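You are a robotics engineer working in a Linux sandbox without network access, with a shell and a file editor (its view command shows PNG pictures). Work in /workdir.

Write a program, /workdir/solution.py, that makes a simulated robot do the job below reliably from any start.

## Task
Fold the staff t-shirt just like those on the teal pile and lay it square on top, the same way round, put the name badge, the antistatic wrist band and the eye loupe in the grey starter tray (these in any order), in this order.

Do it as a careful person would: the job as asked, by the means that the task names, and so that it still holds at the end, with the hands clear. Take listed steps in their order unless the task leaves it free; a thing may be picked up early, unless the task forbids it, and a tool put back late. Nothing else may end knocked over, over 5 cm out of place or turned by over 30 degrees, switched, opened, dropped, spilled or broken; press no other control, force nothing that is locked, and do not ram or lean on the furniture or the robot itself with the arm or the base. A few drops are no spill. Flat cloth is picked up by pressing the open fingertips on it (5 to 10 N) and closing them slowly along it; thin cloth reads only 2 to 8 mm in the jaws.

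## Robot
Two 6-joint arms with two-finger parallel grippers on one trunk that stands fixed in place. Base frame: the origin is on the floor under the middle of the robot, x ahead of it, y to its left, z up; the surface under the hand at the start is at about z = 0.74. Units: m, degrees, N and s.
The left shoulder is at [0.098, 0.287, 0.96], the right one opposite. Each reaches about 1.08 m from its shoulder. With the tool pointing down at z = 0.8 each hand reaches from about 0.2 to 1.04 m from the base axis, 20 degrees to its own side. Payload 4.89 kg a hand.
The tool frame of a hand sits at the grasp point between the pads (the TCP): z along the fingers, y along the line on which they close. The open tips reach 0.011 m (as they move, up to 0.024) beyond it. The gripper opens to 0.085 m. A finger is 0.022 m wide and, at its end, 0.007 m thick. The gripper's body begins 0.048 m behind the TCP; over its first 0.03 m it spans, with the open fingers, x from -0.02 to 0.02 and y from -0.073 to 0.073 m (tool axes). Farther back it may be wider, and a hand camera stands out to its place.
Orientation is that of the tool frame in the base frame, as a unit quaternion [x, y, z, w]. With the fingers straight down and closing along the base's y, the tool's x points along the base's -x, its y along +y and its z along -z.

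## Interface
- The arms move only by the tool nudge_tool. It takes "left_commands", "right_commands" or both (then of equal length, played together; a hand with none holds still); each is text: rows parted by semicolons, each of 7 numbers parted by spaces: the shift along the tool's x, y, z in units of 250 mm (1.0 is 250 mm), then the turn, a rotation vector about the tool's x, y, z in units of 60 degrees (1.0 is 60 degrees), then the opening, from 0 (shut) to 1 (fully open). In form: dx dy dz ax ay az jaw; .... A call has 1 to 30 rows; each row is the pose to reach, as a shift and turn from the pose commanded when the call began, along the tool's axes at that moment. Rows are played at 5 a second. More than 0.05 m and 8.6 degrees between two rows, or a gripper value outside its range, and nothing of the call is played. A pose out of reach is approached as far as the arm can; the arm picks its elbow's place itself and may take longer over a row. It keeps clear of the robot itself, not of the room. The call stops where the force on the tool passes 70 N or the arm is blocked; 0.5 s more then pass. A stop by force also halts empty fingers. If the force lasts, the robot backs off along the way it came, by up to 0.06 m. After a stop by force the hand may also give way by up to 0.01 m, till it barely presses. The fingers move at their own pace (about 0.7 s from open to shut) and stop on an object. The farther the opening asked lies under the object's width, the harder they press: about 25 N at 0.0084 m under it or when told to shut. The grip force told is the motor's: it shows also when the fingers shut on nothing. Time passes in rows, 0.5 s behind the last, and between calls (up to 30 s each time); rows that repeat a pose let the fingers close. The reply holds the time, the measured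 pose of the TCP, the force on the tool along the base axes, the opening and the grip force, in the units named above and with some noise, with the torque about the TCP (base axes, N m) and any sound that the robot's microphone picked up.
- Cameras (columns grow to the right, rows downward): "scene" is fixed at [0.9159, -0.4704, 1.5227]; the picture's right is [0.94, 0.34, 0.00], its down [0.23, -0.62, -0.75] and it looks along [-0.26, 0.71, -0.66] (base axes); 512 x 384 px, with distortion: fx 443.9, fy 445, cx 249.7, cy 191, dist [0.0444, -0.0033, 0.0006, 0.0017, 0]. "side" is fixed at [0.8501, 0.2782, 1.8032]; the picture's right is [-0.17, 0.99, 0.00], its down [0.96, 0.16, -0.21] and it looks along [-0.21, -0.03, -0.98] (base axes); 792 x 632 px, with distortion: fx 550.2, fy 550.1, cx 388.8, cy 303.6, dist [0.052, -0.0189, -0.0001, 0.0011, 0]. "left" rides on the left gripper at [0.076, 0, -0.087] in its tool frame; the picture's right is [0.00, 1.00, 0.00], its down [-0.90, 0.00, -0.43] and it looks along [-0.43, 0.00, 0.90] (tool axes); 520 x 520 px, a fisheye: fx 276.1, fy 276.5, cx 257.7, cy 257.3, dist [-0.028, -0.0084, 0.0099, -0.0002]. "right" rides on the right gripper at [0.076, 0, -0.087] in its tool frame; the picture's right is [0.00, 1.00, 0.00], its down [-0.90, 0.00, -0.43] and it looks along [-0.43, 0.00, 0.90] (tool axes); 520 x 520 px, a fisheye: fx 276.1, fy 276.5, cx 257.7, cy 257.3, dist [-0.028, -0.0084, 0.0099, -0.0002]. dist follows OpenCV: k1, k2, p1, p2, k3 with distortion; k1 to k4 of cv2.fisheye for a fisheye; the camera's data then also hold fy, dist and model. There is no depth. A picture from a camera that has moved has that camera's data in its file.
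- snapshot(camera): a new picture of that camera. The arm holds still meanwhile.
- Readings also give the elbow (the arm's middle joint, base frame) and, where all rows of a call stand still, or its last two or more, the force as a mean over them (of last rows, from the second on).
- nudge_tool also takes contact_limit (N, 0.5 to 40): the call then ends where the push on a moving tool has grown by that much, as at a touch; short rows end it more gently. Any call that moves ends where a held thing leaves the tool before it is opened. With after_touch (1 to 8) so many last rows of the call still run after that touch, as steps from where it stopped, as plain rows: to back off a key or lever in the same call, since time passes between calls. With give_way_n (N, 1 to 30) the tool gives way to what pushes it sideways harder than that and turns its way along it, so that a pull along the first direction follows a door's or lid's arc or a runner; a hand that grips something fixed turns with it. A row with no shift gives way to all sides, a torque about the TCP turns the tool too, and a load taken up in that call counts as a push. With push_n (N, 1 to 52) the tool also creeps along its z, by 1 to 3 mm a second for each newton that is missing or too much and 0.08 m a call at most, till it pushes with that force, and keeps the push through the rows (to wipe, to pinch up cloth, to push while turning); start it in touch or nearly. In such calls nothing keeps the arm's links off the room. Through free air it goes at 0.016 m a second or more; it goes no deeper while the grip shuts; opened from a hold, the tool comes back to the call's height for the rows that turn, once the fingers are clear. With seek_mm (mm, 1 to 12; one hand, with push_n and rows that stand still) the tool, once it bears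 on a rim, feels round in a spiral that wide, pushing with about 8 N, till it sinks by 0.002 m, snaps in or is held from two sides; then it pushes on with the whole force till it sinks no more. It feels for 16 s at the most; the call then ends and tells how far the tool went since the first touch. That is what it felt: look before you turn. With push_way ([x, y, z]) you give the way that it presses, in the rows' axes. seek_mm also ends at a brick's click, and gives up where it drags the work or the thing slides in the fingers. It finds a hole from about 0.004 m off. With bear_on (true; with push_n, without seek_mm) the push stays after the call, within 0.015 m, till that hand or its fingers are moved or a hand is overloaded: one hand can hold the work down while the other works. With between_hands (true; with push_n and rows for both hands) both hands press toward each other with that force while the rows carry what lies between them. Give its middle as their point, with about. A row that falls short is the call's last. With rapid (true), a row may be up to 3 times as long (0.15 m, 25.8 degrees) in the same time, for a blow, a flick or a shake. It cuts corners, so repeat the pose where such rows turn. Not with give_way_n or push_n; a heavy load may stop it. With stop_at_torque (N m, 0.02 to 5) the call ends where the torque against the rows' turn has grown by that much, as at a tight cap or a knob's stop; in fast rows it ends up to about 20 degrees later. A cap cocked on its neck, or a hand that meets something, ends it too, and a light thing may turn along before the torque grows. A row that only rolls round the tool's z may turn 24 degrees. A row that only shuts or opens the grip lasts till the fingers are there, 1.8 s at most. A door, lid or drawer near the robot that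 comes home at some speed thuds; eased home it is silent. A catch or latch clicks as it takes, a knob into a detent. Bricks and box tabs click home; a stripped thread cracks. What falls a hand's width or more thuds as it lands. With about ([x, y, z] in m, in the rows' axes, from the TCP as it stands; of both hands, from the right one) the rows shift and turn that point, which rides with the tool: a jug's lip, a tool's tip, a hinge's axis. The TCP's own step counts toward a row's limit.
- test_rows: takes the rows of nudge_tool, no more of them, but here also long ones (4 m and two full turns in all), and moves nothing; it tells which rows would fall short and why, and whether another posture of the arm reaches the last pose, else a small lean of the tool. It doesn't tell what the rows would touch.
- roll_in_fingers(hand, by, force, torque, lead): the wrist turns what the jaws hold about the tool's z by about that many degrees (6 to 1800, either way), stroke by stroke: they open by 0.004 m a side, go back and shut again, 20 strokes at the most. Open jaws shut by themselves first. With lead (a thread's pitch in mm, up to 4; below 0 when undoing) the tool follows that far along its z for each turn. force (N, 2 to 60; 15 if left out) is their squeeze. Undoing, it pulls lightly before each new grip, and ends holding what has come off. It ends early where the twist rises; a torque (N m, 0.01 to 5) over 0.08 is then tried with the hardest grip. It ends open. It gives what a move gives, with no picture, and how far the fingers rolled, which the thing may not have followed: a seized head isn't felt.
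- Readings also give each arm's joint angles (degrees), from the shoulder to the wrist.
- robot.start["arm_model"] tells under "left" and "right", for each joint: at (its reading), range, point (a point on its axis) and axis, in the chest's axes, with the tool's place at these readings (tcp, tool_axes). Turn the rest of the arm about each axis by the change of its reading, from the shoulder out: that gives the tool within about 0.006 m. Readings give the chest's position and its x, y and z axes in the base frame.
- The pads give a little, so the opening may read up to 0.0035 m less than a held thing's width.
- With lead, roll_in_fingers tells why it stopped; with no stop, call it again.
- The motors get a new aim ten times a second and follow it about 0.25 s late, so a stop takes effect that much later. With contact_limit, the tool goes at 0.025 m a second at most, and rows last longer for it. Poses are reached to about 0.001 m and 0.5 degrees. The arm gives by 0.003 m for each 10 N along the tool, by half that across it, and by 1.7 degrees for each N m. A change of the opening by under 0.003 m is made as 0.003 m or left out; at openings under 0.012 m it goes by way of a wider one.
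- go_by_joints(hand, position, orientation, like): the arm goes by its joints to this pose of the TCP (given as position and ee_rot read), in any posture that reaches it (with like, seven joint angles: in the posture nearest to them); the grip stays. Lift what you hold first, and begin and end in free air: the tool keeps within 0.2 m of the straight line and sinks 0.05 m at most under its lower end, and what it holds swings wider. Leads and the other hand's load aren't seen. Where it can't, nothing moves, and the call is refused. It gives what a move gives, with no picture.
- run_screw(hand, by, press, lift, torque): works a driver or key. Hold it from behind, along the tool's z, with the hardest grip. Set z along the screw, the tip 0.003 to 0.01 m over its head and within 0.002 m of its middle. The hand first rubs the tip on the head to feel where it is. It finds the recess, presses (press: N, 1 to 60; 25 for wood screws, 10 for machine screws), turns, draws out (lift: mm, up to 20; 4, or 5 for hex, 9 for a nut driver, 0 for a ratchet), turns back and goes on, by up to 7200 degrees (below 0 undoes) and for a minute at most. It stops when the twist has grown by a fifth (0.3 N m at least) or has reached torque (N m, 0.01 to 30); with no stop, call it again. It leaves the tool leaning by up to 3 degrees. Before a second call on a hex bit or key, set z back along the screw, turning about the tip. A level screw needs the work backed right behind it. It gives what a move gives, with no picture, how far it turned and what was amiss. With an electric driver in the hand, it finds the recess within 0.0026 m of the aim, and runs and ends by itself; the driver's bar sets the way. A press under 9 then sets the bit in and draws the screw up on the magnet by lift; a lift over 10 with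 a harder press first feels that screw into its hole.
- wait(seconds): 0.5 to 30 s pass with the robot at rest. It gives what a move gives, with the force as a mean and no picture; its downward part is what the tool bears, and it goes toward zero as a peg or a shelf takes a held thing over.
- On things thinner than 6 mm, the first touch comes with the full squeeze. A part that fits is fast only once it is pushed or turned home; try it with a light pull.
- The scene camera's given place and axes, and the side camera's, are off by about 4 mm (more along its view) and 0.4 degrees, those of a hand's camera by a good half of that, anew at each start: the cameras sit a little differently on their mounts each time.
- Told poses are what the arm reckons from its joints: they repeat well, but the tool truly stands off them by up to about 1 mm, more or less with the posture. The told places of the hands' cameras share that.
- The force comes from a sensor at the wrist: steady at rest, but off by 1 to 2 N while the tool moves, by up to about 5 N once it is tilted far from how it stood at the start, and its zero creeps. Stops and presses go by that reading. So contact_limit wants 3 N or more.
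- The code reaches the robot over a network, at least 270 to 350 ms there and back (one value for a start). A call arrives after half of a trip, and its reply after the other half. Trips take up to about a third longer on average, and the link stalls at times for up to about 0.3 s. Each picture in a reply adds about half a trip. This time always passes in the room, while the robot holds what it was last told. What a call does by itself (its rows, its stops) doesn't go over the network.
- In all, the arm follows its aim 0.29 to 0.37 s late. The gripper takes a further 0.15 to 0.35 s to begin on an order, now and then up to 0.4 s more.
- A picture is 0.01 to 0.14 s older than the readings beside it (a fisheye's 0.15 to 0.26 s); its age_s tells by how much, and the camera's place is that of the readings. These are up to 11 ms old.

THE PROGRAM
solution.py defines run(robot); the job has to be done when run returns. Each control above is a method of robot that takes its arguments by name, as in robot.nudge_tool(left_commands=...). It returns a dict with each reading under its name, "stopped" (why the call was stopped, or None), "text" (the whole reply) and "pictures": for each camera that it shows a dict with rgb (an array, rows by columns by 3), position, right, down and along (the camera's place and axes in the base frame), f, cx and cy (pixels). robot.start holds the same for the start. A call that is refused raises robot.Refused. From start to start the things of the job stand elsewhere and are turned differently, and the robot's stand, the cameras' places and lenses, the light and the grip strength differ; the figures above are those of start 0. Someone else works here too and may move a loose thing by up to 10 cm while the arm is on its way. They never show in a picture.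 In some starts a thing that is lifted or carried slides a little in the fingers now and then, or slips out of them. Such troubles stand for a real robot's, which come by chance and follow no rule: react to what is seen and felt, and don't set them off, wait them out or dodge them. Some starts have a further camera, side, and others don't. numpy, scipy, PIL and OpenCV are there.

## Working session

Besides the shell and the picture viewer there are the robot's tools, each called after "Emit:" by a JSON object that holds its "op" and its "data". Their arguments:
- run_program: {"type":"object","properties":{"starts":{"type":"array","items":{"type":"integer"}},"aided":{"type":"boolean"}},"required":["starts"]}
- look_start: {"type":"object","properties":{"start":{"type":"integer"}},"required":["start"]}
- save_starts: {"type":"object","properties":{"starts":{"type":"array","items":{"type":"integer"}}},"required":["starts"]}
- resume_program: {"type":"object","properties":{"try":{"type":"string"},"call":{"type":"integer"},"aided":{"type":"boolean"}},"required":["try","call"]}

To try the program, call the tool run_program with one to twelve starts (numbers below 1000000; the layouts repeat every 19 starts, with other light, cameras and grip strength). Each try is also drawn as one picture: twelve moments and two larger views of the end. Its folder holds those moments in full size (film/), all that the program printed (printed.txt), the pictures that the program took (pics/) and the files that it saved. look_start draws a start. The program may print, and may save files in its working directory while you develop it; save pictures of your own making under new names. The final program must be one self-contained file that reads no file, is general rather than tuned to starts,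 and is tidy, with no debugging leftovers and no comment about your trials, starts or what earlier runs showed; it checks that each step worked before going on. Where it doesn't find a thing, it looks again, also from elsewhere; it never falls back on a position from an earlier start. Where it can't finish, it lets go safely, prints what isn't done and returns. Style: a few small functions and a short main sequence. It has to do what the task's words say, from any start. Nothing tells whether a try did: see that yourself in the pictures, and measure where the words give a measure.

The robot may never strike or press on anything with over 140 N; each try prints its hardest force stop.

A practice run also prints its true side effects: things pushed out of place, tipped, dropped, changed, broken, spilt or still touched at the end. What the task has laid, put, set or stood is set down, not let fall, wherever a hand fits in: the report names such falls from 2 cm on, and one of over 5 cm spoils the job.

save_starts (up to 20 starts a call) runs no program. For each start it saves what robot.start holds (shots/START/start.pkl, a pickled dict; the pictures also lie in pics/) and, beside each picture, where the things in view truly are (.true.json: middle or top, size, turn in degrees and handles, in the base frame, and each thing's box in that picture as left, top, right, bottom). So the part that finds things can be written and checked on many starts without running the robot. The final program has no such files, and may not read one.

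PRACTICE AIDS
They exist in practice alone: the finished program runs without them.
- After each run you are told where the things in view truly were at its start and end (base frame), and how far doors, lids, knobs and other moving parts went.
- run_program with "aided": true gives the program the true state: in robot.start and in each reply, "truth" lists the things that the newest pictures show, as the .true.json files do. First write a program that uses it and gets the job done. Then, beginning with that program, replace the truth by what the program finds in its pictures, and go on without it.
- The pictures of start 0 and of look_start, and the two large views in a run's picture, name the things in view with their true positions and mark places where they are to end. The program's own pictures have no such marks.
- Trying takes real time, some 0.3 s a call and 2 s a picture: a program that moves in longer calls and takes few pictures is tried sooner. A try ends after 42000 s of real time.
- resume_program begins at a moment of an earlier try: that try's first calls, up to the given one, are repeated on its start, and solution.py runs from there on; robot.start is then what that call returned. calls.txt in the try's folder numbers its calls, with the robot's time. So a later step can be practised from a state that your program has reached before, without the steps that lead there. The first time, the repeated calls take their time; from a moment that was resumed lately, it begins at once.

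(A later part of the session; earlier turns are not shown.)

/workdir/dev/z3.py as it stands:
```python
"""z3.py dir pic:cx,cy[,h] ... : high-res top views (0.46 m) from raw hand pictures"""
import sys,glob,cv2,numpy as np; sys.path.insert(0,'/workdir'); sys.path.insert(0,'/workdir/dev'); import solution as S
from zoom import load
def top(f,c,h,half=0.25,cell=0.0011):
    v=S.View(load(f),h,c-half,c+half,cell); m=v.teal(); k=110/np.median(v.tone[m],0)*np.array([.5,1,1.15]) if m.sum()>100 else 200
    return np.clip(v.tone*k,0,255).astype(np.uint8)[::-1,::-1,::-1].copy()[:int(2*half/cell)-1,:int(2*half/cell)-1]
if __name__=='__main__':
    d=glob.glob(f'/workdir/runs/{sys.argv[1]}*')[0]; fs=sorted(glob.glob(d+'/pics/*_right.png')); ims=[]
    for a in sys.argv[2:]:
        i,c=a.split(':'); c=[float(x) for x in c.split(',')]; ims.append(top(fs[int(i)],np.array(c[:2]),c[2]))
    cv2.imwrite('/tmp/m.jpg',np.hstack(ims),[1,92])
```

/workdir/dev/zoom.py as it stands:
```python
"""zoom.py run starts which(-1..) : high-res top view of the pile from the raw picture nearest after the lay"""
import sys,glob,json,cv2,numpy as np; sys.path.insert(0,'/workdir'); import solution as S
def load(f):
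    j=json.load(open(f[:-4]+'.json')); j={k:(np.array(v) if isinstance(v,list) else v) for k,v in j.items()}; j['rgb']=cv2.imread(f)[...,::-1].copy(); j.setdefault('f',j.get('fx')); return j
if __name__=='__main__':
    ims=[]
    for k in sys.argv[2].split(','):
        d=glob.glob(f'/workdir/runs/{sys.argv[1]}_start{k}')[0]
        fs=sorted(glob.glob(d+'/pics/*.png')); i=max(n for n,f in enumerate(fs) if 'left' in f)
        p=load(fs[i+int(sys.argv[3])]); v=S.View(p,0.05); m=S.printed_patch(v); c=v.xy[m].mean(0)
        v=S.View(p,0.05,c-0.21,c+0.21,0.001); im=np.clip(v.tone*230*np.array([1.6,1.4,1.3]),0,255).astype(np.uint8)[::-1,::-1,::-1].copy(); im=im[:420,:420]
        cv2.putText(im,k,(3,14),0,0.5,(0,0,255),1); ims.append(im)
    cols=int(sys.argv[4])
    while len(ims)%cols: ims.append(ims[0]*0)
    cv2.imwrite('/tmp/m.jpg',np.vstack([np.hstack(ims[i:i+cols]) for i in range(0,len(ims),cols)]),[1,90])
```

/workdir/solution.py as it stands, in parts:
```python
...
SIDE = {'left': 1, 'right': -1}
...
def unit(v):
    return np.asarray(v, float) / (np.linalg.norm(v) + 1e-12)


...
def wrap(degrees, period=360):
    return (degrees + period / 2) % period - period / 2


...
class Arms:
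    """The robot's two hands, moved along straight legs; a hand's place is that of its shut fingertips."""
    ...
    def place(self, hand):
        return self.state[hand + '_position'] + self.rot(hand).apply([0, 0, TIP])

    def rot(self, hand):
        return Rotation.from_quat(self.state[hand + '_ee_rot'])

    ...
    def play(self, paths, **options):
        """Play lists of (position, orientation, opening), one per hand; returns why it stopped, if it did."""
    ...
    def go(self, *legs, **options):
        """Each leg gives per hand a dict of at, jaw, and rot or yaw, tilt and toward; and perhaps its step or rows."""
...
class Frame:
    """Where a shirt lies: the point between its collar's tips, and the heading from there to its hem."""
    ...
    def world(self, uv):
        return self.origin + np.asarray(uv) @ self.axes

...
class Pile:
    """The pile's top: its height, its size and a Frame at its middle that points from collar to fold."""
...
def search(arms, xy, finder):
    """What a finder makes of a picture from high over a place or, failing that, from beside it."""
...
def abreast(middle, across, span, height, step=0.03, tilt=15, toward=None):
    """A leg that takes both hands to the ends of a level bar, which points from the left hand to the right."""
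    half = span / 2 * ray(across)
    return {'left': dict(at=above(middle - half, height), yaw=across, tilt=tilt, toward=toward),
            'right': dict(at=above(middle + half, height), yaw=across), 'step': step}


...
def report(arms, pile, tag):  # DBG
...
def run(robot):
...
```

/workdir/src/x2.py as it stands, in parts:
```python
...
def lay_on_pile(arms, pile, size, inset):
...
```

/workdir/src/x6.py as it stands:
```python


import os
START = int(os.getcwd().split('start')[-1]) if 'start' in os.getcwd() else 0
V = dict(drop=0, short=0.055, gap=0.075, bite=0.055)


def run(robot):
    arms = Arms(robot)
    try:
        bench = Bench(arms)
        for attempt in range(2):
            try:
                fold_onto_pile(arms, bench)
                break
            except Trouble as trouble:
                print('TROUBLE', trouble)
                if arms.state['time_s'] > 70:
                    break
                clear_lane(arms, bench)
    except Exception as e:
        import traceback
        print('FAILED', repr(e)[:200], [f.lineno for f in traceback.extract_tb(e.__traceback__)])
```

```bash
cd /workdir; python3 dev/len.py 042 540; for n in 026 028 029 030 031 032 033 039; do echo "=== $n"; cat runs/${n}_start487/printed.txt | tail -4; python3 - <<E
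import re
s=open('/workdir/runs/${n}_start487/solution.py').read()
print(s[s.rfind('def run(robot)'):][:2600] if '$n' in ('029','032','033') else '')
E
done | cut -c1-220
```

```text
== 540
274.1  (84.8, 7.5) neck-fold 0.352 hem-fold [0.281, 0.267] tip-fold 0.256 tip-neck 0.097 cuff-fold 0.213 fold z 0.754 top 0.801
278.0 push (6.8, 7.5) neck-fold 0.34 hem-fold [0.269, 0.267] tip-fold 0.239 tip-neck 0.102 cuff-fold 0.212 fold z 0.754 top 0.8
282.2  (4.0, 6.0) neck-fold 0.186 hem-fold [0.259, 0.263] tip-fold 0.231 tip-neck 0.106 cuff-fold 0.174 fold z 0.866 top 1.131
289.0  (4.0, 5.2) neck-fold 0.169 hem-fold [0.254, 0.255] tip-fold 0.224 tip-neck 0.105 cuff-fold 0.162 fold z 0.878 top 1.138
294.6  (4.0, 5.2) neck-fold 0.166 hem-fold [0.262, 0.255] tip-fold 0.229 tip-neck 0.089 cuff-fold 0.185 fold z 0.793 top 0.859
298.9  (51.6, 50.8) neck-fold 0.171 hem-fold [0.272, 0.283] tip-fold 0.278 tip-neck 0.117 cuff-fold 0.185 fold z 0.792 top 0.854
304.5 past (51.6, 85.2) neck-fold 0.171 hem-fold [0.272, 0.283] tip-fold 0.481 tip-neck 0.512 cuff-fold 0.185 fold z 0.792 top 0.854
310.1  (51.6, 51.2) neck-fold 0.173 hem-fold [0.275, 0.285] tip-fold 0.024 tip-neck 0.149 cuff-fold 0.188 fold z 0.791 top 0.854
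319.9 push (8.5, 3.6) neck-fold 0.157 hem-fold [0.263, 0.277] tip-fold 0.016 tip-neck 0.143 cuff-fold 0.177 fold z 0.784 top 0.851
323.3  (4.4, 3.6) neck-fold 0.162 hem-fold [0.162, 0.268] tip-fold 0.193 tip-neck 0.139 cuff-fold 0.148 fold z 0.776 top 0.857
326.5  (42.4, 42.4) neck-fold 0.163 hem-fold [0.165, 0.272] tip-fold 0.211 tip-neck 0.158 cuff-fold 0.149 fold z 0.778 top 0.855
331.9 laid (42.4, 85.2) neck-fold 0.163 hem-fold [0.165, 0.272] tip-fold 0.4 tip-neck 0.491 cuff-fold 0.149 fold z 0.778 top 0.855
=== 026
{'left': np.float64(-88.66666666666666), 'right': np.float64(-88.66666666666666)}
laid over [-0.001, -0.012] [0.012, -0.002] print [-0.003, 0.024] -2
laid over [0.001, 0.06] [0.013, -0.001] print
laid over [0.004, 0.111] [0.029, -0.001] print [0.004, 0.039] 0

=== 028
laid over [0.005, 0.037] [0.046, -0.001] print [0.01, -0.013] -16

=== 029
laid over [0.001, 0.011] [0.011, -0.002] print [0.023, 0.009] 2
def run(robot):
    arms = Arms(robot)
    arms.jaw = dict(left=0, right=0)
    arms.yaw.update(left=-88.7, right=-88.7)
    pile = Pile.__new__(Pile)
    pile.height, pile.size, pile.frame = 0.038, np.array([0.284, 0.356]), Frame((0.644, -0.338), 181.3)
    p0 = {hand: arms.place(hand) for hand in SIDE}

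    def leg(ahead, up, inward=0, jaw=None, step=0.015, rows=1):
        return {hand: dict(at=[*p0[hand][:2] + pile.frame.axes.T @ (-SIDE[hand] * inward, -ahead), TABLE + pile.height + up], tilt=15 * (hand == 'left'), **({} if jaw is None else dict(jaw=jaw))) for hand in SIDE} | {'st
    if E == 1:
        arms.go(leg(0, 0.026, jaw=0.22, rows=3), leg(0.11, 0.026, 0.015), leg(0.12, 0.1, 0.015, step=0.03))
    if E == 2:
        arms.go(leg(0, 0.026, jaw=0.6, rows=3), leg(0, 0.09, step=0.03), leg(-0.02, 0.09, 0.025, jaw=0, rows=4), leg(-0.02, 0.032, 0.025, step=0.02))
        arms.go(leg(0.085, 0.026, 0.02), leg(0.09, 0.09, 0.02, step=0.03))
    report(arms, pile)

=== 030
laid over [-0.001, -0.013] [0.011, -0.002] print [0.011, 0.023] -4

=== 031
print 448 0.015 [0.018, 0.035]
print 314 0.024 [0.016, 0.014]
print 407 0.026 [0.015, 0.014]
laid over [-0.001, 0.006] [0.011, -0.001] print [0.018, 0.012] 1

=== 032
print 276 0.018 [0.015, 0.007]
print 405 0.021 [0.01, 0.008]
print 229 0.001 [0.012, 0.005]
def run(robot):
    arms = Arms(robot)
    arms.jaw = dict(left=0, right=0)
    arms.yaw.update(left=-88.7, right=-88.7)
    pile = Pile.__new__(Pile)
    pile.height, pile.size, pile.frame = 0.038, np.array([0.284, 0.356]), Frame((0.644, -0.338), 181.3)
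    p0 = {hand: arms.place(hand) for hand in SIDE}

    def leg(ahead, up, inward=0, jaw=None, step=0.015, rows=1):
        return {hand: dict(at=[*p0[hand][:2] + pile.frame.axes.T @ (-SIDE[hand] * inward, -ahead), TABLE + pile.height + up], tilt=15 * (hand == 'left'), **({} if jaw is None else dict(jaw=jaw))) for hand in SIDE} | {'st
    if E == 1:
        arms.go(leg(0, 0.026, jaw=0.22, rows=3), leg(0.11, 0.026, 0.015), leg(0.12, 0.1, 0.015, step=0.03))
    if E == 2:
        arms.go(leg(0, 0.026, jaw=0.6, rows=3), leg(0, 0.09, step=0.03), leg(-0.02, 0.09, 0.025, jaw=0, rows=4), leg(-0.02, 0.032, 0.025, step=0.02))
        arms.go(leg(0.085, 0.026, 0.02), leg(0.09, 0.09, 0.02, step=0.03))
    if E == 3:
        arms.go(leg(0, 0.026, jaw=0.6, rows=3), leg(0, 0.09, step=0.03), leg(-0.015, 0.09, 0.025, jaw=0, rows=4), leg(-0.015, 0.038, 0.025, step=0.02),
                leg(0.055, 0.038, 0.025), leg(0.085, 0.06, 0.02), leg(0.09, 0.09, 0.02, step=0.03))
    if E == 4:
        held = {hand: pile.frame.local(arms.place(hand)[:2])[1] for hand in SIDE}
        arms.let_go('left', 'right', opening=0.6)
        smooth(arms, pile, held)
    if E == 5:
        levels = print_levels(arms, pile)
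        stroke(arms, pile, {'left': (-0.075, -0.075 - 0.022), 'right': (-0.075, -0.075)}, (0.02, 0.02))
        levels = print_levels(arms, pile)
        stroke(arms, pile, {'left': (-0.06, -0.06 - 0.03), 'right': (-0.06, -0.09)}, (0.02, 0.02))
        levels = print_levels(arms, pile)
        return
    report(arms, pile)

=== 033
print 407 0.016 [0.007, 0.009]
print 280 0.009 [0.001, -0.009]
def run(robot):
    arms = Arms(robot)
    arms.jaw = dict(left=0, right=0)
    arms.yaw.update(left=-88.7, right=-88.7)
    pile = Pile.__new__(Pile)
    pile.height, pile.size, pile.frame = 0.038, np.array([0.284, 0.356]), Frame((0.644, -0.338), 181.3)
    p0 = {hand: arms.place(hand) for hand in SIDE}

    def leg(ahead, up, inward=0, jaw=None, step=0.015, rows=1):
        return {hand: dict(at=[*p0[hand][:2] + pile.frame.axes.T @ (-SIDE[hand] * inward, -ahead), TABLE + pile.height + up], tilt=15 * (hand == 'left'), **({} if jaw is None else dict(jaw=jaw))) for hand in SIDE} | {'st
    if E == 1:
        arms.go(leg(0, 0.026, jaw=0.22, rows=3), leg(0.11, 0.026, 0.015), leg(0.12, 0.1, 0.015, step=0.03))
    if E == 2:
        arms.go(leg(0, 0.026, jaw=0.6, rows=3), leg(0, 0.09, step=0.03), leg(-0.02, 0.09, 0.025, jaw=0, rows=4), leg(-0.02, 0.032, 0.025, step=0.02))
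        arms.go(leg(0.085, 0.026, 0.02), leg(0.09, 0.09, 0.02, step=0.03))
    if E == 3:
        arms.go(leg(0, 0.026, jaw=0.6, rows=3), leg(0, 0.09, step=0.03), leg(-0.015, 0.09, 0.025, jaw=0, rows=4), leg(-0.015, 0.038, 0.025, step=0.02),
                leg(0.055, 0.038, 0.025), leg(0.085, 0.06, 0.02), leg(0.09, 0.09, 0.02, step=0.03))
    if E == 4:
        held = {hand: pile.frame.local(arms.place(hand)[:2])[1] for hand in SIDE}
        arms.let_go('left', 'right', opening=0.6)
        smooth(arms, pile, held)
    if E == 5:
        levels = print_levels(arms, pile)
        stroke(arms, pile, {'left': (-0.075, -0.075 - 0.022), 'right': (-0.075, -0.075)}, (0.02, 0.02))
        levels = print_levels(arms, pile)
        stroke(arms, pile, {'left': (-0.06, -0.06 - 0.03), 'right': (-0.06, -0.09)}, (0.02, 0.02))
        levels = print_levels(arms, pile)
        return
    if E == 6:
        stroke(arms, pile, -0.06, (0.02, 0))
        levels = print_levels(arms, pile)
        stroke(arms, pile, -0.06, (0.03, 0.03))
        levels = print_levels(arms, pile)
        return
    report(arms, pile)

=== 039
level 0.061
laid over [0.018, 0.055] [0.006, 0.007] print [0.01, -0.072] 5
pinch 4.3 7.2
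laid over [0.017, -0.019] [0.009, 0.015] print [-0.011, 0.062] 0
```

```bash
cd /workdir; python3 - <<'E'
import sys,glob,cv2,numpy as np,json
sys.path.insert(0,'/workdir'); sys.path.insert(0,'/workdir/dev')
from z3 import top
ims=[]
for n in '026 028 029 030 031 032 033 034 039'.split():
    fs=sorted(glob.glob(f'/workdir/runs/{n}_start487/pics/*_right.png'))
    fs=[f for f in fs if abs(json.load(open(f[:-4]+'.json'))['position'][2]-1.218)<0.004 and json.load(open(f[:-4]+'.json'))['position'][0]<0.62]
    for f in fs[-2:]:
        im=top(f,np.array([0.65,-0.335]),0.06,0.25,0.0014); cv2.putText(im,n+' '+f[-13:-10],(3,14),0,0.5,(0,0,255),1); ims.append(im)
while len(ims)%4: ims.append(ims[0]*0)
cv2.imwrite('/tmp/m.jpg',np.vstack([np.hstack(ims[i:i+4]) for i in range(0,len(ims),4)]),[1,90])
E
```

```text
(no output)
```

View /tmp/m.jpg

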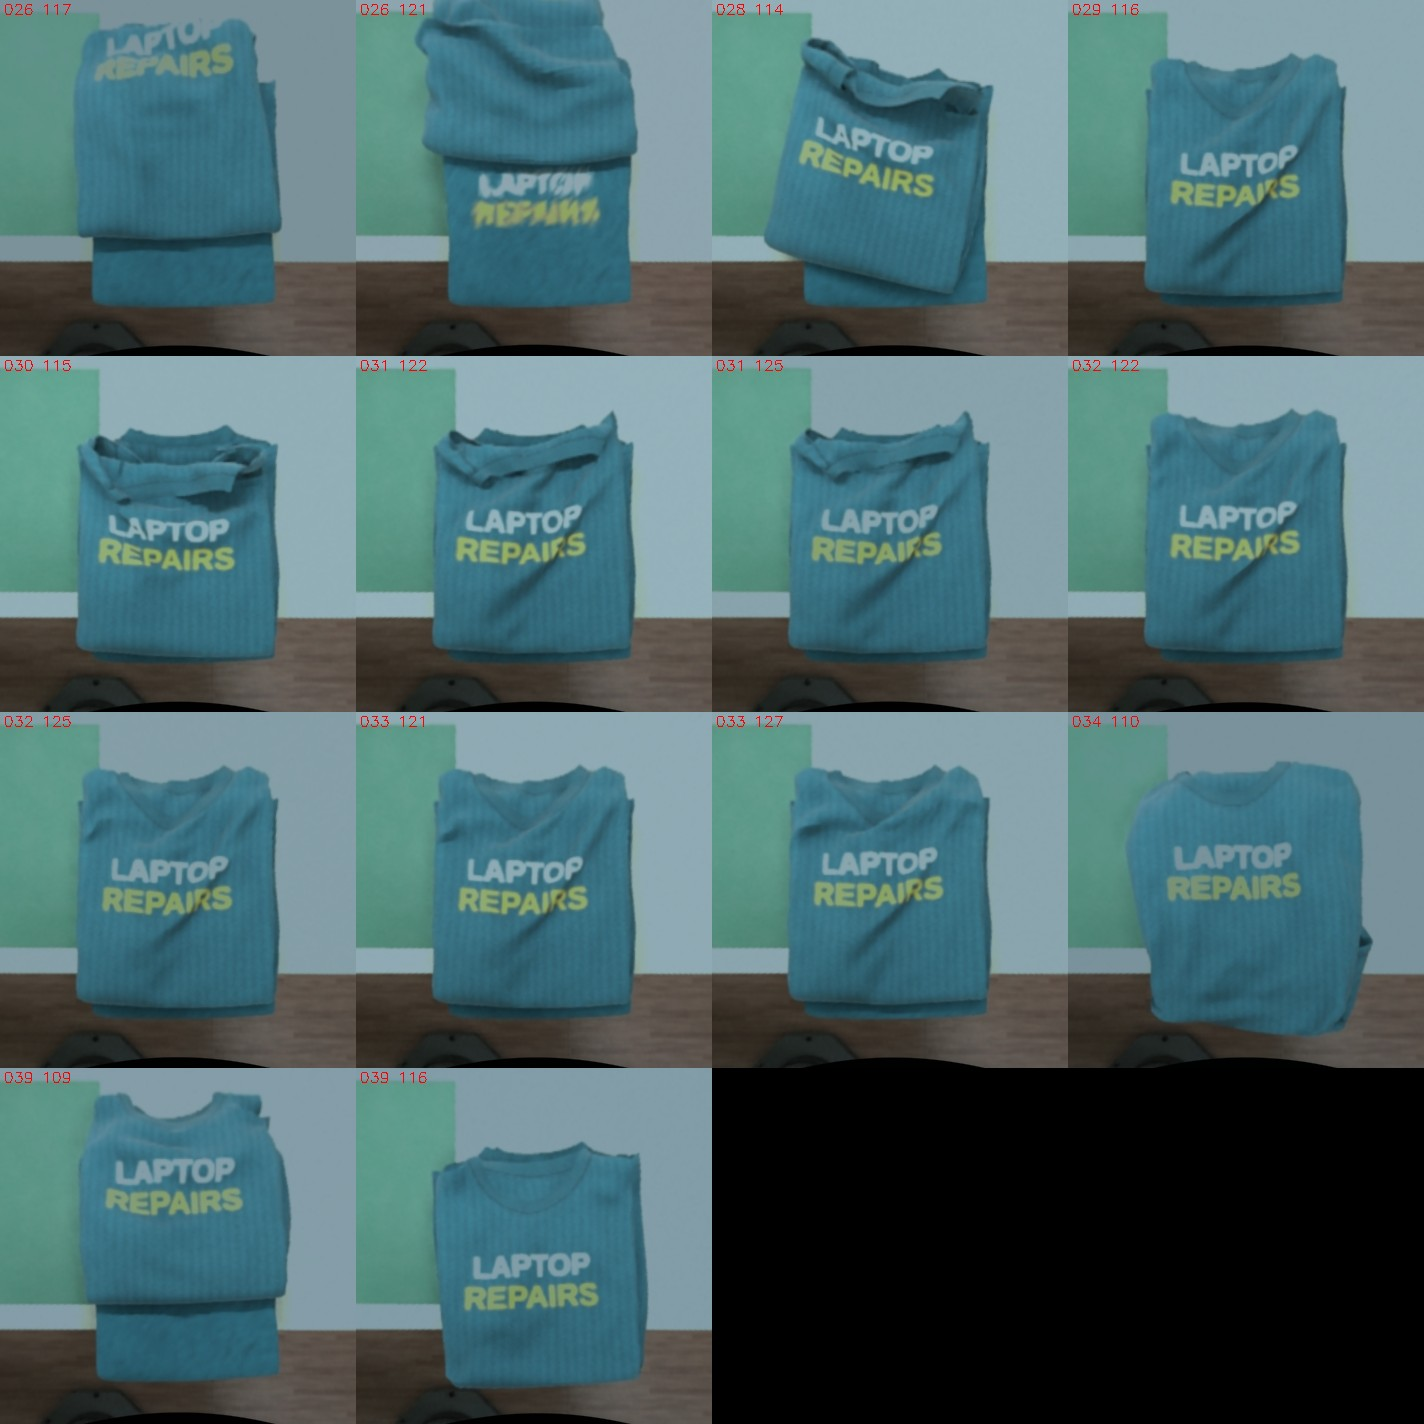

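```bash
cd /workdir; python3 - <<'E'
import re,glob,os
seen=set()
for n in range(1,24):
    ds=[d for d in sorted(glob.glob('/workdir/runs/%03d_*'%n)) if os.path.exists(d+'/solution.py')]
    if not ds: continue
    s=open(ds[0]+'/solution.py').read()
    print(n,len(glob.glob('/workdir/runs/%03d_*'%n)))
    for f,doc in re.findall(r'^def (\w+)\(.*\n(?:    """(.*))?',s,re.M):
        if any(k in f for k in ('fold','flip','lay','turn','half','carry','hang','strip')) and (f,doc) not in seen:
            seen.add((f,doc)); print('    ',f,':',doc[:170])
E
```

```text
3 1
4 1
5 3
6 8
7 6
8 12
     fold_over : Carry pinched cloth up over its crease and down to the goals, and leave it there."""
     lay_on_pile : 
9 6
     s_lay : Hang the doubled shirt from its side and lay it into this frame, its other side folded under."""
10 1
11 1
12 6
     plan_carry : The least leaning pair of poses in which the left hand can take a thing and set it in the tray."""
13 12
14 6
     hang : Lift the shirt in one hand until it hangs clear of the bench; returns the x at which it hangs."""
     lay_diagonal : Spread the shirt between the hands and lay it down, the left hand holding on; returns how it lies."""
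     lay_flat : Lay the shirt on its face along the lane, with the held side and its sleeve folded onto the back."""
     fold_under : Hang the doubled shirt from its crease and lay it face up into a Frame, with its other side folded under."""
     fold_onto_pile : 
15 2
16 6
17 1
18 6
     fold_under : Hang the doubled shirt from its crease and lay it face up into a Frame, with its other side folded under.
     fold_beside_pile : Turn the doubled shirt over and fold it to the pile's width, anew until it is right; returns the Packet."""
19 1
20 12
     lay_diagonal : Spread the shirt between the hands and lay it down, the left hand holding on; returns its Frame if face up."""
     fold_side : Fold the flat shirt's far side and sleeve onto its back; returns a Frame at the middle of the strip."""
     fold_hem : Fold the strip's hem up to its shoulders; returns a Frame at about the middle of what that makes."""
     lay_on_pile : Hang the folded shirt by the corners of its collar end, turn it, and lay it face up along the pile."""
21 1
22 12
23 1
```

```bash
cd /workdir; grep -n "^def \|^    \"\"\"\|^    #" src/x1.py src/x2.py src/x3.py | cut -c1-170; python3 - <<'E'
import re,glob
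s=open(glob.glob('/workdir/runs/008_*')[0]+'/solution.py').read()
print(re.search(r'def lay_on_pile.*?\n\n\n',s,re.S)[0])
print(s[s.rfind('def run(robot)'):][:1500])
E
ls runs | grep -E "^00[3-9]" | tr '\n' ' '
```

```text
src/x1.py:1:def truth(arms, name='staff'):
src/x1.py:5:def stretch(arms, most):
src/x1.py:6:    """Move the hands apart until the cloth between them is taut; returns their distance."""
src/x1.py:13:def main(robot):
src/x1.py:78:def run(robot):
src/x2.py:8:def truth(arms, name='staff'):
src/x2.py:12:def stretch(arms, most):
src/x2.py:13:    """Move the hands apart until the cloth between them is taut; returns their distance."""
src/x2.py:20:def survey(arms, x0):
src/x2.py:25:def fold_over(arms, pile, goals, height):
src/x2.py:26:    """Carry pinched cloth up over its crease and down to the goals, and leave it there."""
src/x2.py:37:def lay_on_pile(arms, pile, size, inset):
src/x2.py:70:def main(robot):
src/x2.py:169:def run(robot):
src/x3.py:7:def truth(arms, name='staff'):
src/x3.py:11:def stretch(arms, most):
src/x3.py:12:    """Move the hands apart until the cloth between them is taut; returns their distance."""
src/x3.py:19:def survey(arms, xy, height=0.46):
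src/x3.py:24:def slide_pile(arms, pile, goal):
src/x3.py:33:def s_lay(arms, frame, width, length, height):
src/x3.py:34:    """Hang the doubled shirt from its side and lay it into this frame, its other side folded under."""
src/x3.py:59:def main(robot):
src/x3.py:188:def run(robot):
def lay_on_pile(arms, pile, size, inset):
    left, right = arms.place('left'), arms.place('right')
    span = np.linalg.norm(left - right)
    ends = {hand: pile.frame.world((SIDE[hand] * span / 2, pile.size[1] / 2 + 0.003 - inset)) for hand in SIDE}
    length = size[1] - inset

    def pose(slant, rest, lift=0):
        rests = {'left': max(0, rest - span * np.sin(np.radians(slant))), 'right': rest}
        return {hand: dict(at=above(ends[hand] - ray(pile.frame.down + slant) * r, pile.height + 0.014 + r + lift)) for hand, r in rests.items()}

    for slant in range(0, 46, 2):
        rest = length * np.cos(np.radians(slant)) + (span + size[0]) / 2 * np.sin(np.radians(slant))
        if reaching('left', pose(slant, rest, 0.02)['left']['at'], -80):
            break
    log('slant', slant, 'span', span)
    top = pose(slant, rest, 0.02)
    legs = [{hand: dict(at=arms.place(hand) + [0, -0.2 * t, 0.4 * t]) for hand in SIDE} for t in (0.5, 1)]
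    a, b = legs[-1], top
    way_a, way_b = (leg['right']['at'] - leg['left']['at'] for leg in (a, b))
    yaws = dict(arms.yaw)
    for t in (0.33, 0.67, 1):
        at = a['left']['at'] * (1 - t) + b['left']['at'] * t
        way = unit(way_a * (1 - t) + way_b * t)
        turn = heading(way) - heading(way_a)
        legs.append({'left': dict(at=at, yaw=yaws['left'] + turn), 'right': dict(at=at + way * span, yaw=yaws['right'] + turn)})
    arms.go(*[{**leg, 'step': 0.03} for leg in legs], {'rows': 5})
    arms.check('left', 'right')
    arms.picture('scene')
    knee = span * np.sin(np.radians(slant))
    arms.go({**pose(slant, rest), 'step': 0.02}, {**pose(slant, knee), 'step': 0.025}, {**pose(slant, 0), 'step': 0.02})
    arms.let_go('left', 'right')



def run(robot):
    try:
        main(robot)
    except Exception as e:
        import traceback
        print('FAILED', repr(e)[:200], [f.lineno for f in traceback.extract_tb(e.__traceback__)])

003_start0 004_start0 005_start0 005_start2 005_start4 006_start0 006_start12 006_start15 006_start18 006_start2 006_start3 006_start5 006_start8 007_start0 007_start12 007_start15 007_start18 007_start2 007_start5 008_start0 008_start11 008_start21 008_start22 008_start31 008_start47 008_start5 008_start50 008_start56 008_start57 008_start62 008_start72 009_start0 009_start12 009_start21 009_start22 009_start24 009_start4 
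```

```bash
cd /workdir; sed -n 100,168p src/x2.py | cut -c1-190; cat runs/008_start0/printed.txt | tail -12; python3 - <<'E'
import glob,cv2,numpy as np
ims=[]
for d in sorted(glob.glob('/workdir/runs/008_*')):
    fs=sorted(glob.glob(d+'/v*.png')); print(d,[f.split('/')[-1] for f in fs][-4:])
E
```

```text
            {'left': dict(at=[x - 0.39, 0.2, 0.79]), 'right': dict(at=[x - 0.39, -0.53, 0.81])})
    arms.let_go('right')
    view = View(arms.look('right', (x - 0.17, -0.25), 0.42, 6))
    cloth = view.cloth(hidden)
    part = [mirrored(SHOULDER), mirrored(COLLAR), mirrored(NECK), (0, 0.02), NECK, COLLAR, SHOULDER, CUFF_TOP, CUFF_LOW, ARMPIT, (0.235, 0.35)]
    shirt, miss = match_outline(view, cloth, hidden | ~view.seen, part, Frame((x - 0.09, -0.41), 136), 0.12, 24)
    spot = shirt.world((0.15, 0.062))
    show('diagonal', view, cloth, [shirt.world(part)], [spot])
    arms.yaw['right'] = 90
    arms.pinch(OPEN, right=(above(spot, 0.004), shirt.down + 90))
    near = max(x0 + 0.055, 0.38)
    x = min(near + 0.5, 1.03)
    arms.go({'left': dict(at=[x - 0.3, hem, 1.1], yaw=-90), 'right': dict(at=[x - 0.15, hem - 0.55, 1.05], yaw=90)},
            {'left': dict(at=[x - 0.1, hem - 0.01, 1.33], tilt=60), 'right': dict(at=[x - 0.1, hem - 0.59, 1.26], tilt=60)})
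    span = stretch(arms, 0.66)
    arms.check('left', 'right')
    y = hem - 0.005 - np.sqrt((span - 0.025) ** 2 - 0.07 ** 2)

    def both(x, z, tilt):
        return {'left': dict(at=[x, hem - 0.005, z + 0.07], tilt=tilt), 'right': dict(at=[x, y, max(z, TABLE + 0.012 + pile.ground((x, y)))], tilt=tilt)}
    arms.go(both(x, 1.25, 75), {'rows': 3}, both(x - 0.02, 1.2, 75), {**both(near + 0.22, 0.98, 45), 'step': 0.035}, {**both(near, 0.755, 30), 'step': 0.03},
            {'left': dict(at=[near + 0.07, hem - 0.01, 0.755], tilt=0), 'step': 0.02})
    arms.let_go('left', 'right')

    view = View(survey(arms, x0))
    cloth = view.cloth(hidden)
    part = [COLLAR, SHOULDER, CUFF_TOP, CUFF_LOW, ARMPIT, HEM, (-0.05, HEM[1])]
    shirt, miss = match_outline(view, cloth, hidden | ~view.seen, part, Frame((near + 0.14, hem - 0.69), 90), 0.07, 12)
    crease = edge(shirt, view.xy[cloth], 0, -1, (0.14, 0.66))
    width = pile.size[0] + 0.004
    spots = {'right': np.array([0.318, 0.208]), 'left': np.array([0.221, 0.679])}
    goals = {hand: shirt.world((2 * (np.interp(v, (0.14, 0.66), crease) + width) - u, v)) for hand, (u, v) in spots.items()}
    show('flat', view, cloth, [shirt.world(part)], [*shirt.world(list(spots.values())), *goals.values()])
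    log('span', span, 'flat', shirt.down, miss, 'crease', crease)
    arms.yaw.update(left=-45, right=45)
    arms.pinch(OPEN, **{hand: (above(shirt.world(uv), 0.004), shirt.down + (0 if ALONG else 90)) for hand, uv in spots.items()})
    fold_over(arms, pile, goals, 0.02)

    view = View(survey(arms, x0), 0.008)
    cloth = view.cloth(hidden)
    low, high = (edge(shirt, view.xy[cloth], 0, sign, (0.12, 0.67)) for sign in (-1, 1))
    end = edge(shirt, view.xy[cloth], 1, 1, (low[1] + 0.02, high[1] - 0.02))
    length = pile.size[1] + 0.012
    spots = {'right': np.array([high[1] - 0.02, end[1] - 0.014]), 'left': np.array([low[1] + 0.02, end[0] - 0.014])}
    shift = (low[0] + high[0] - low[1] - high[1]) / 2
    goals = {hand: shirt.world((u + shift, 2 * length - v)) for hand, (u, v) in spots.items()}
    show('strip', view, cloth, [], [*shirt.world(list(spots.values())), *goals.values()])
    log('strip', low, high, end)
    arms.yaw.update(left=0, right=0)
    arms.pinch(OPEN, **{hand: (above(shirt.world(uv), 0.008), shirt.down) for hand, uv in spots.items()})
    fold_over(arms, pile, goals, 0.028)

    view = View(survey(arms, x0), 0.014)
    cloth = view.cloth(hidden)
    low, high = (edge(shirt, view.xy[cloth], 0, sign, (0.1, length - 0.02)) for sign in (-1, 1))
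    end = edge(shirt, view.xy[cloth], 1, 1, (low[1] + 0.02, high[1] - 0.02))
    spots = {'left': np.array([low[1] + 0.018, end[0] - 0.014]), 'right': np.array([high[1] - 0.018, end[1] - 0.014])}
    show('packet', view, cloth, [], shirt.world(list(spots.values())))
    log('packet', low, high, end)
    arms.yaw.update(left=0, right=0)
    arms.pinch(OPEN, **{hand: (above(shirt.world(uv), 0.018), shirt.down) for hand, uv in spots.items()})
    lay_on_pile(arms, pile, (high[1] - low[1], end.mean()), 0.008)
    arms.go({'left': dict(at=[0.45, 0.1, 1.05], yaw=0), 'right': dict(at=arms.place('right') + [0.05, 0, 0.1], yaw=0)})
    view = View(arms.look('right', pile.frame.origin + [0.02, 0], 0.38), pile.height + 0.01)
    box = np.array([[1, 1], [1, -1], [-1, -1], [-1, 1], [1, 1]]) * pile.size / 2
    show('done', view, None, [pile.frame.world(box)])
    arms.look('right', pile.frame.origin + [0.05, 0.3], 0.15)


V 0
span 0.649 flat 88.0 0.005 crease [-0.156, -0.165]
strip [-0.15, -0.156] [0.118, 0.119] [0.697, 0.698]
packet [-0.142, -0.164] [0.125, 0.116] [0.343, 0.352]
slant 22 span 0.242
/workdir/runs/008_start0 ['v03_flat.png', 'v04_strip.png', 'v05_packet.png', 'v06_done.png']
/workdir/runs/008_start11 ['v03_flat.png', 'v04_strip.png', 'v05_packet.png', 'v06_done.png']
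/workdir/runs/008_start21 []
/workdir/runs/008_start22 ['v03_flat.png', 'v04_strip.png', 'v05_packet.png', 'v06_done.png']
/workdir/runs/008_start31 ['v03_flat.png', 'v04_strip.png', 'v05_packet.png', 'v06_done.png']
/workdir/runs/008_start47 ['v01_trail.png', 'v02_diagonal.png', 'v03_flat.png', 'v04_strip.png']
/workdir/runs/008_start5 ['v03_flat.png', 'v04_strip.png', 'v05_packet.png', 'v06_done.png']
/workdir/runs/008_start50 ['v03_flat.png', 'v04_strip.png', 'v05_packet.png', 'v06_done.png']
/workdir/runs/008_start56 ['v03_flat.png', 'v04_strip.png', 'v05_packet.png', 'v06_done.png']
/workdir/runs/008_start57 ['v03_flat.png', 'v04_strip.png', 'v05_packet.png', 'v06_done.png']
/workdir/runs/008_start62 []
/workdir/runs/008_start72 ['v02_diagonal.png', 'v03_flat.png', 'v04_strip.png', 'v05_packet.png']
```

```bash
cd /workdir; python3 - <<'E'
import glob,cv2,numpy as np
ims=[]
for d in sorted(glob.glob('/workdir/runs/008_*'))+sorted(glob.glob('/workdir/runs/00[5-7]_*')):
    for f in glob.glob(d+'/v*done.png'):
        im=cv2.imread(f); 
        red=(im[...,2]==255)&(im[...,1]==0)&(im[...,0]==0)
        if not red.any(): continue
        r,c=[int(x.mean()) for x in np.nonzero(red)]
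        im=cv2.copyMakeBorder(im,200,200,200,200,0)[r+200-140:r+200+140,c+200-130:c+200+130].copy()
        cv2.putText(im,d.split('/')[-1],(3,14),0,0.45,(0,0,255),1); ims.append(im)
print(len(ims))
while len(ims)%5: ims.append(ims[0]*0)
cv2.imwrite('/tmp/m.jpg',np.vstack([np.hstack(ims[i:i+5]) for i in range(0,len(ims),5)]),[1,90])
E
for n in 003_start0 004_start0 005_start0 006_start0 007_start0; do echo == $n; ls runs/$n | tr '\n' ' '; done
```

```text
8
== 003_start0
calls.txt film film.png pics printed.txt snap_01_right_.pkl snap_02_right_.pkl snap_03_right_.pkl snap_04_right_.pkl snap_05_right_.pkl snap_06_right_.pkl solution.py == 004_start0
calls.txt film film.png pics printed.txt snap_01_left_.pkl snap_02_left_.pkl snap_03_left_.pkl snap_04_right_.pkl snap_05_right_.pkl snap_06_left_.pkl snap_07_right_.pkl snap_08_left_.pkl snap_09_left_.pkl snap_10_left_.pkl snap_11_scene_.pkl solution.py == 005_start0
calls.txt film film.png pics printed.txt solution.py == 006_start0
calls.txt film film.png pics printed.txt solution.py trace.txt v01_heap.png == 007_start0
calls.txt film film.png pics printed.txt solution.py trace.txt v01_heap.png v02_trail.png v03_diagonal.png v04_flat.png 
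```

View /tmp/m.jpg

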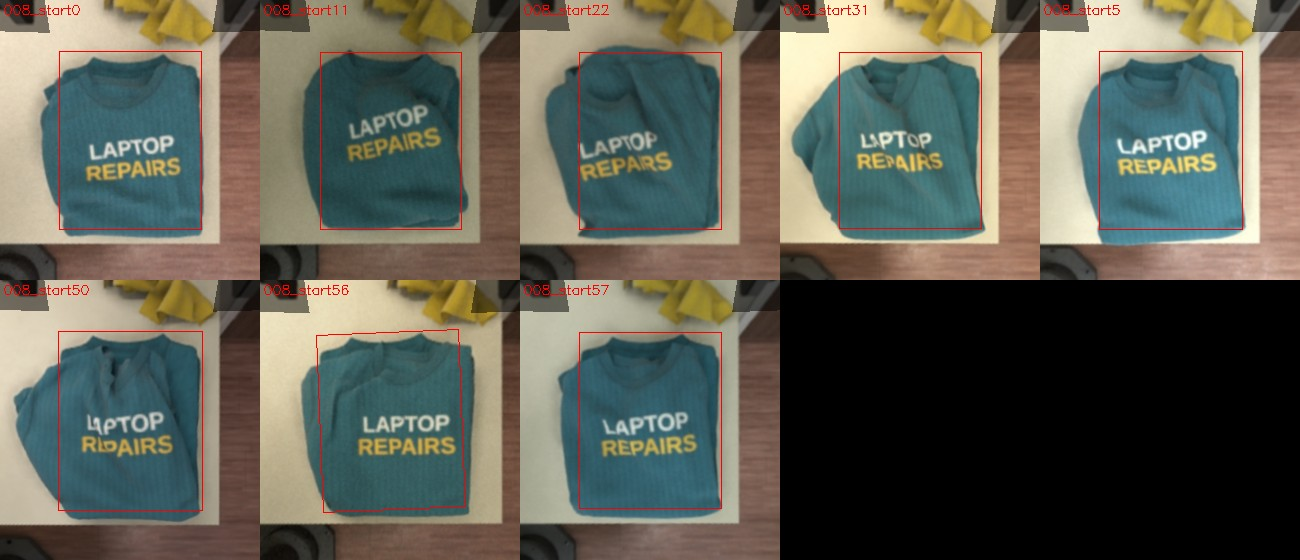

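```bash
cd /workdir; cat src/x9.py; tail -22 runs/039_start487/calls.txt | cut -c1-200; tail -12 runs/039_start487/trace.txt | cut -c1-330; cat dev/build.py; cat dev/ed.py
```

```text
V = dict(drop=0, gap=0.08, bite=0.028, past=0.025, low=0.0, comb=0.035)


def run(robot):
    arms = Arms(robot)
    pile = Pile.__new__(Pile)
    pile.height, pile.size, pile.frame = 0.038, np.array([0.284, 0.356]), Frame((0.644, -0.338), 181.3)
    bench = Bench.__new__(Bench)
    bench.front, bench.left, bench.near, bench.pile = 0.526, 0.225, 0.581, pile
    folded = look_at(arms, bench, Frame((0.69, 0.03), 90), 'aside')
    level = lay_on_pile(arms, bench.pile, folded)
    log('level', level)
    report(arms, bench.pile)
    draw_back(arms, bench.pile, folded, level)
    report(arms, bench.pile)
64 245.7 s nudge_tool
65 246.1 s snapshot
66 251.4 s nudge_tool
67 253.4 s nudge_tool
68 256.1 s nudge_tool
69 256.4 s snapshot
70 259.9 s nudge_tool
71 260.4 s snapshot
72 264.8 s nudge_tool
73 270.5 s nudge_tool
74 275.0 s nudge_tool
75 281.3 s nudge_tool
76 286.8 s nudge_tool
77 290.3 s nudge_tool
78 295.7 s nudge_tool
79 296.0 s snapshot
80 300.9 s nudge_tool
81 310.2 s nudge_tool
82 313.1 s nudge_tool
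83 316.4 s nudge_tool
84 321.5 s nudge_tool
85 321.9 s snapshot
   t=295.7/961 l[0.453, 0.302, 1.104] f[0.3, -0.1, -0.2] w51.1 r[0.659, -0.338, 1.143] f[0.3, 0.6, -0.8] w85.1  
        own [[0.849, -0.301, 0.749], [0.865, -0.427, 0.749], [0.762, -0.31, 0.784], [0.751, -0.383, 0.793]] neck [0.868, -0.327, 0.742] open 0.26 top 0.822 corners [[0.868, -0.479, 0.748], [0.866, -0.209, 0.768], [0.573, -0.21, 0.795], [0.583, -0.486, 0.795]]
   t=300.9/982 l[0.598, -0.221, 0.821] f[0.8, 0.0, 0.5] w51.1 r[0.602, -0.456, 0.823] f[0.2, 0.8, -0.1] w51.1  
        own [[0.849, -0.301, 0.749], [0.865, -0.427, 0.749], [0.762, -0.31, 0.784], [0.751, -0.383, 0.793]] neck [0.868, -0.327, 0.742] open 0.26 top 0.821 corners [[0.868, -0.479, 0.748], [0.866, -0.209, 0.768], [0.573, -0.21, 0.793], [0.583, -0.486, 0.794]]
   t=310.2/1309 l[0.599, -0.222, 0.811] f[0.4, 0.1, 7.4] w4.3 r[0.603, -0.455, 0.812] f[-1.0, 0.9, 7.2] w7.2 {'push_n': 7, 'push_way': [-0.0021, 0.0021, 1.0]} 
        own [[0.851, -0.299, 0.751], [0.864, -0.428, 0.75], [0.762, -0.31, 0.784], [0.75, -0.383, 0.793]] neck [0.868, -0.33, 0.742] open 0.25 top 0.817 corners [[0.867, -0.48, 0.748], [0.859, -0.206, 0.771], [0.585, -0.213, 0.781], [0.599, -0.491, 0.784]]
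   t=313.1/1413 l[0.491, -0.218, 0.816] f[-0.4, -1.5, -1.9] w4.3 r[0.488, -0.459, 0.819] f[1.0, 1.4, 0.0] w6.8  
        own [[0.763, -0.296, 0.788], [0.774, -0.437, 0.794], [0.662, -0.312, 0.784], [0.643, -0.384, 0.792]] neck [0.776, -0.332, 0.787] open 0.27 top 0.827 corners [[0.788, -0.486, 0.788], [0.761, -0.187, 0.778], [0.468, -0.216, 0.787], [0.489, -0.494, 0.789]]
   t=316.4/1518 l[0.489, -0.205, 0.909] f[-1.4, -0.3, -2.3] w42.5 r[0.462, -0.459, 0.918] f[0.3, 0.6, -0.9] w42.8  
        own [[0.763, -0.296, 0.788], [0.773, -0.438, 0.793], [0.662, -0.312, 0.784], [0.643, -0.384, 0.792]] neck [0.775, -0.332, 0.787] open 0.28 top 0.826 corners [[0.788, -0.487, 0.787], [0.761, -0.188, 0.777], [0.46, -0.218, 0.792], [0.469, -0.488, 0.794]]
   t=321.5/1522 l[0.448, 0.299, 1.105] f[0.7, -0.9, 0.2] w42.5 r[0.66, -0.337, 1.144] f[-0.5, 0.6, -0.7] w85.1  
        own [[0.763, -0.296, 0.788], [0.773, -0.438, 0.793], [0.662, -0.312, 0.784], [0.643, -0.384, 0.792]] neck [0.775, -0.332, 0.787] open 0.28 top 0.826 corners [[0.788, -0.487, 0.787], [0.761, -0.188, 0.777], [0.46, -0.218, 0.792], [0.469, -0.488, 0.794]]
import sys,re
def build(parts,final=False,out='/workdir/solution.py'):
    s=''.join(open('/workdir/src/'+p+'.py').read() for p in parts)
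    if final:
        s=re.sub(r'# DBG-BEGIN.*?# DBG-END\n\n\n','',s,flags=re.S)
        s=''.join(l for l in s.splitlines(True) if not l.rstrip().endswith('# DBG'))
    open(out,'w').write(s.rstrip()+'\n')
if __name__=='__main__':
    a=sys.argv[1:]; final='--final' in a; a=[x for x in a if x!='--final']; build(['a_head','dbg']+a,final)
def sub(path, old, new):
    s=open(path).read(); assert s.count(old)==1,(path,old,s.count(old)); open(path,'w').write(s.replace(old,new))
def between(path, a, b, new):
    s=open(path).read(); i=s.index(a); j=s.index(b,i+1) if b else len(s); open(path,'w').write(s[:i]+new+s[j:])
c='/workdir/src/c_see.py'; d='/workdir/src/d_shirt.py'; b='/workdir/src/b_arm.py'; x='/workdir/src/x6.py'; m='/workdir/dev/m1.py'
```

```bash
cd /workdir; cat > src/x9.py <<'E'
V = dict()


def draw_shoulders(arms, pile, v, ways, force):
    across = wrap(pile.frame.down + 90)
    legs = [abreast(pile.frame.world((0.0, v)), across, 0.228, pile.height + height, 0.04) for height in (0.1, 0.014)]
    for leg in legs:
        for hand in SIDE:
            leg[hand]['jaw'] = 0
    arms.go(legs[0], {**legs[1], 'step': 0.02})
    way = unit(sum(arms.rot(hand).inv().apply([0, 0, -1]) for hand in SIDE)).round(4).tolist()
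    arms.play({hand: [(arms.place(hand) + [*-ways[hand] * share * pile.frame.axes[1], 0], arms.rot(hand), 0) for share in [0, *np.linspace(0, 1, 8), 1]]
               for hand in SIDE}, push_n=force, push_way=way)
    arms.go({hand: dict(at=arms.place(hand) + [0, 0, 0.07], rot=arms.rot(hand)) for hand in SIDE})


def run(robot):
    arms = Arms(robot)
    pile = Pile.__new__(Pile)
    pile.height, pile.size, pile.frame = 0.038, np.array([0.284, 0.356]), Frame((0.644, -0.338), 181.3)
    draw_shoulders(arms, pile, -0.092, dict(left=0.06, right=0.06), 3.5)
    report(arms, pile, 'drawn')
E
python3 dev/build.py b_arm c_see d_shirt x9; python3 -c "import ast;ast.parse(open('solution.py').read())"
```

```text
(no output)
```

Emit:
{"op": "resume_program", "data": {"try": "039_start487", "call": 85, "aided": true}}

```text
start 487: the program ran to its end; ended at 337 s after 5 calls; force stops 0; side effects: staff pile was pushed out of place; picture: runs/044_start487/film.png
truly, at the start (base frame, m): teal staff t-shirt middle [0.754, -0.072, 0.784], its own corners (two of the hem, then the upper outer ends) [[0.66, -0.081, 0.744], [0.765, -0.052, 0.742], [0.676, -0.201, 0.752], [0.685, -0.012, 0.741]], the middle of its top edge [0.866, -0.103, 0.744], 12% lying open; name badge middle [0.598, 0.396, 0.748], turned 164.0 degrees; grey starter tray inside top [0.87, 0.359, 0.744], turned -91.0 degrees; antistatic wrist band middle [0.682, 0.286, 0.749], turned 95.0 degrees; eye loupe middle [0.686, 0.393, 0.757], turned 89.0 degrees
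truly, at the end (base frame, m): teal staff t-shirt middle [0.66, -0.343, 0.791], its own corners (two of the hem, then the upper outer ends) [[0.804, -0.295, 0.788], [0.827, -0.437, 0.793], [0.703, -0.312, 0.784], [0.69, -0.384, 0.791]], the middle of its top edge [0.819, -0.33, 0.787], 28% lying open; name badge middle [0.598, 0.396, 0.748], turned 164.0 degrees; grey starter tray inside top [0.87, 0.359, 0.744], turned -91.0 degrees; antistatic wrist band middle [0.682, 0.286, 0.749], turned 95.0 degrees; eye loupe middle [0.686, 0.393, 0.757], turned 89.0 degrees; folded teal t-shirt middle [0.678, -0.343, 0.769], turned -87.0 degrees; folded teal t-shirt middle [0.693, -0.348, 0.749], turned -89.0 degrees
drawn over [0.018, 0.017] [0.007, -0.031] print [0.007, -0.029]
```

```bash
cd /workdir; cut -c1-330 runs/044_start487/trace.txt; cat > dev/z5.py <<'E'
"""z5.py x y run_start[:n] ... : hi-res top views from the last n right-hand pictures of runs"""
import sys,glob,cv2,numpy as np,json
sys.path.insert(0,'/workdir'); sys.path.insert(0,'/workdir/dev')
from z3 import top
ims=[]
for a in sys.argv[3:]:
    r,_,n=a.partition(':')
    for f in sorted(glob.glob(f'/workdir/runs/{r}*/pics/*_right.png'))[-int(n or 1):]:
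        im=top(f,np.array(sys.argv[1:3],float),0.06,0.25,0.0014); cv2.putText(im,r+' '+f[-13:-10],(3,14),0,0.5,(0,0,255),1); ims.append(im)
c=min(4,len(ims))
while len(ims)%c: ims.append(ims[0]*0)
cv2.imwrite('/tmp/m.jpg',np.vstack([np.hstack(ims[i:i+c]) for i in range(0,len(ims),c)]),[1,90])
E
python3 dev/z5.py 0.65 -0.335 039 044
```

```text
   t=327.3/3885 l[0.727, -0.22, 0.817] f[0.7, 0.0, 2.5] w0.0 r[0.738, -0.449, 0.816] f[0.1, 0.4, 0.7] w0.0  
        own [[0.763, -0.296, 0.788], [0.774, -0.437, 0.791], [0.662, -0.312, 0.784], [0.643, -0.384, 0.792]] neck [0.775, -0.333, 0.787] open 0.28 top 0.815 corners [[0.787, -0.486, 0.788], [0.761, -0.188, 0.776], [0.46, -0.218, 0.792], [0.469, -0.488, 0.794]]
   t=330.2/3975 l[0.787, -0.218, 0.817] f[0.1, -0.1, 2.1] w0.0 r[0.797, -0.446, 0.812] f[-2.5, 0.6, 5.2] w0.0 {'push_n': 3.5, 'push_way': [0.0892, -0.089, 0.992]} 
        own [[0.804, -0.295, 0.788], [0.826, -0.435, 0.784], [0.703, -0.312, 0.784], [0.69, -0.385, 0.791]] neck [0.819, -0.33, 0.787] open 0.28 top 0.813 corners [[0.831, -0.484, 0.774], [0.801, -0.188, 0.772], [0.503, -0.221, 0.795], [0.518, -0.491, 0.799]]
   t=331.5/4010 l[0.787, -0.218, 0.886] f[1.1, 0.4, 0.6] w0.0 r[0.797, -0.446, 0.879] f[0.0, 0.1, -0.9] w0.0  
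        own [[0.804, -0.295, 0.788], [0.827, -0.437, 0.793], [0.703, -0.312, 0.784], [0.69, -0.384, 0.791]] neck [0.819, -0.33, 0.787] open 0.28 top 0.818 corners [[0.832, -0.485, 0.776], [0.801, -0.187, 0.774], [0.503, -0.221, 0.795], [0.518, -0.491, 0.798]]
   t=336.8/4022 l[0.45, 0.3, 1.102] f[0.4, -0.7, 0.1] w0.0 r[0.66, -0.338, 1.144] f[-0.1, 0.5, -0.7] w85.1  
        own [[0.804, -0.295, 0.788], [0.827, -0.437, 0.793], [0.703, -0.312, 0.784], [0.69, -0.384, 0.791]] neck [0.819, -0.33, 0.787] open 0.28 top 0.818 corners [[0.832, -0.485, 0.776], [0.801, -0.187, 0.774], [0.503, -0.221, 0.795], [0.518, -0.491, 0.798]]
# PILE drawn [0.644, -0.338] 181.3 [0.284, 0.356] 0.038
```

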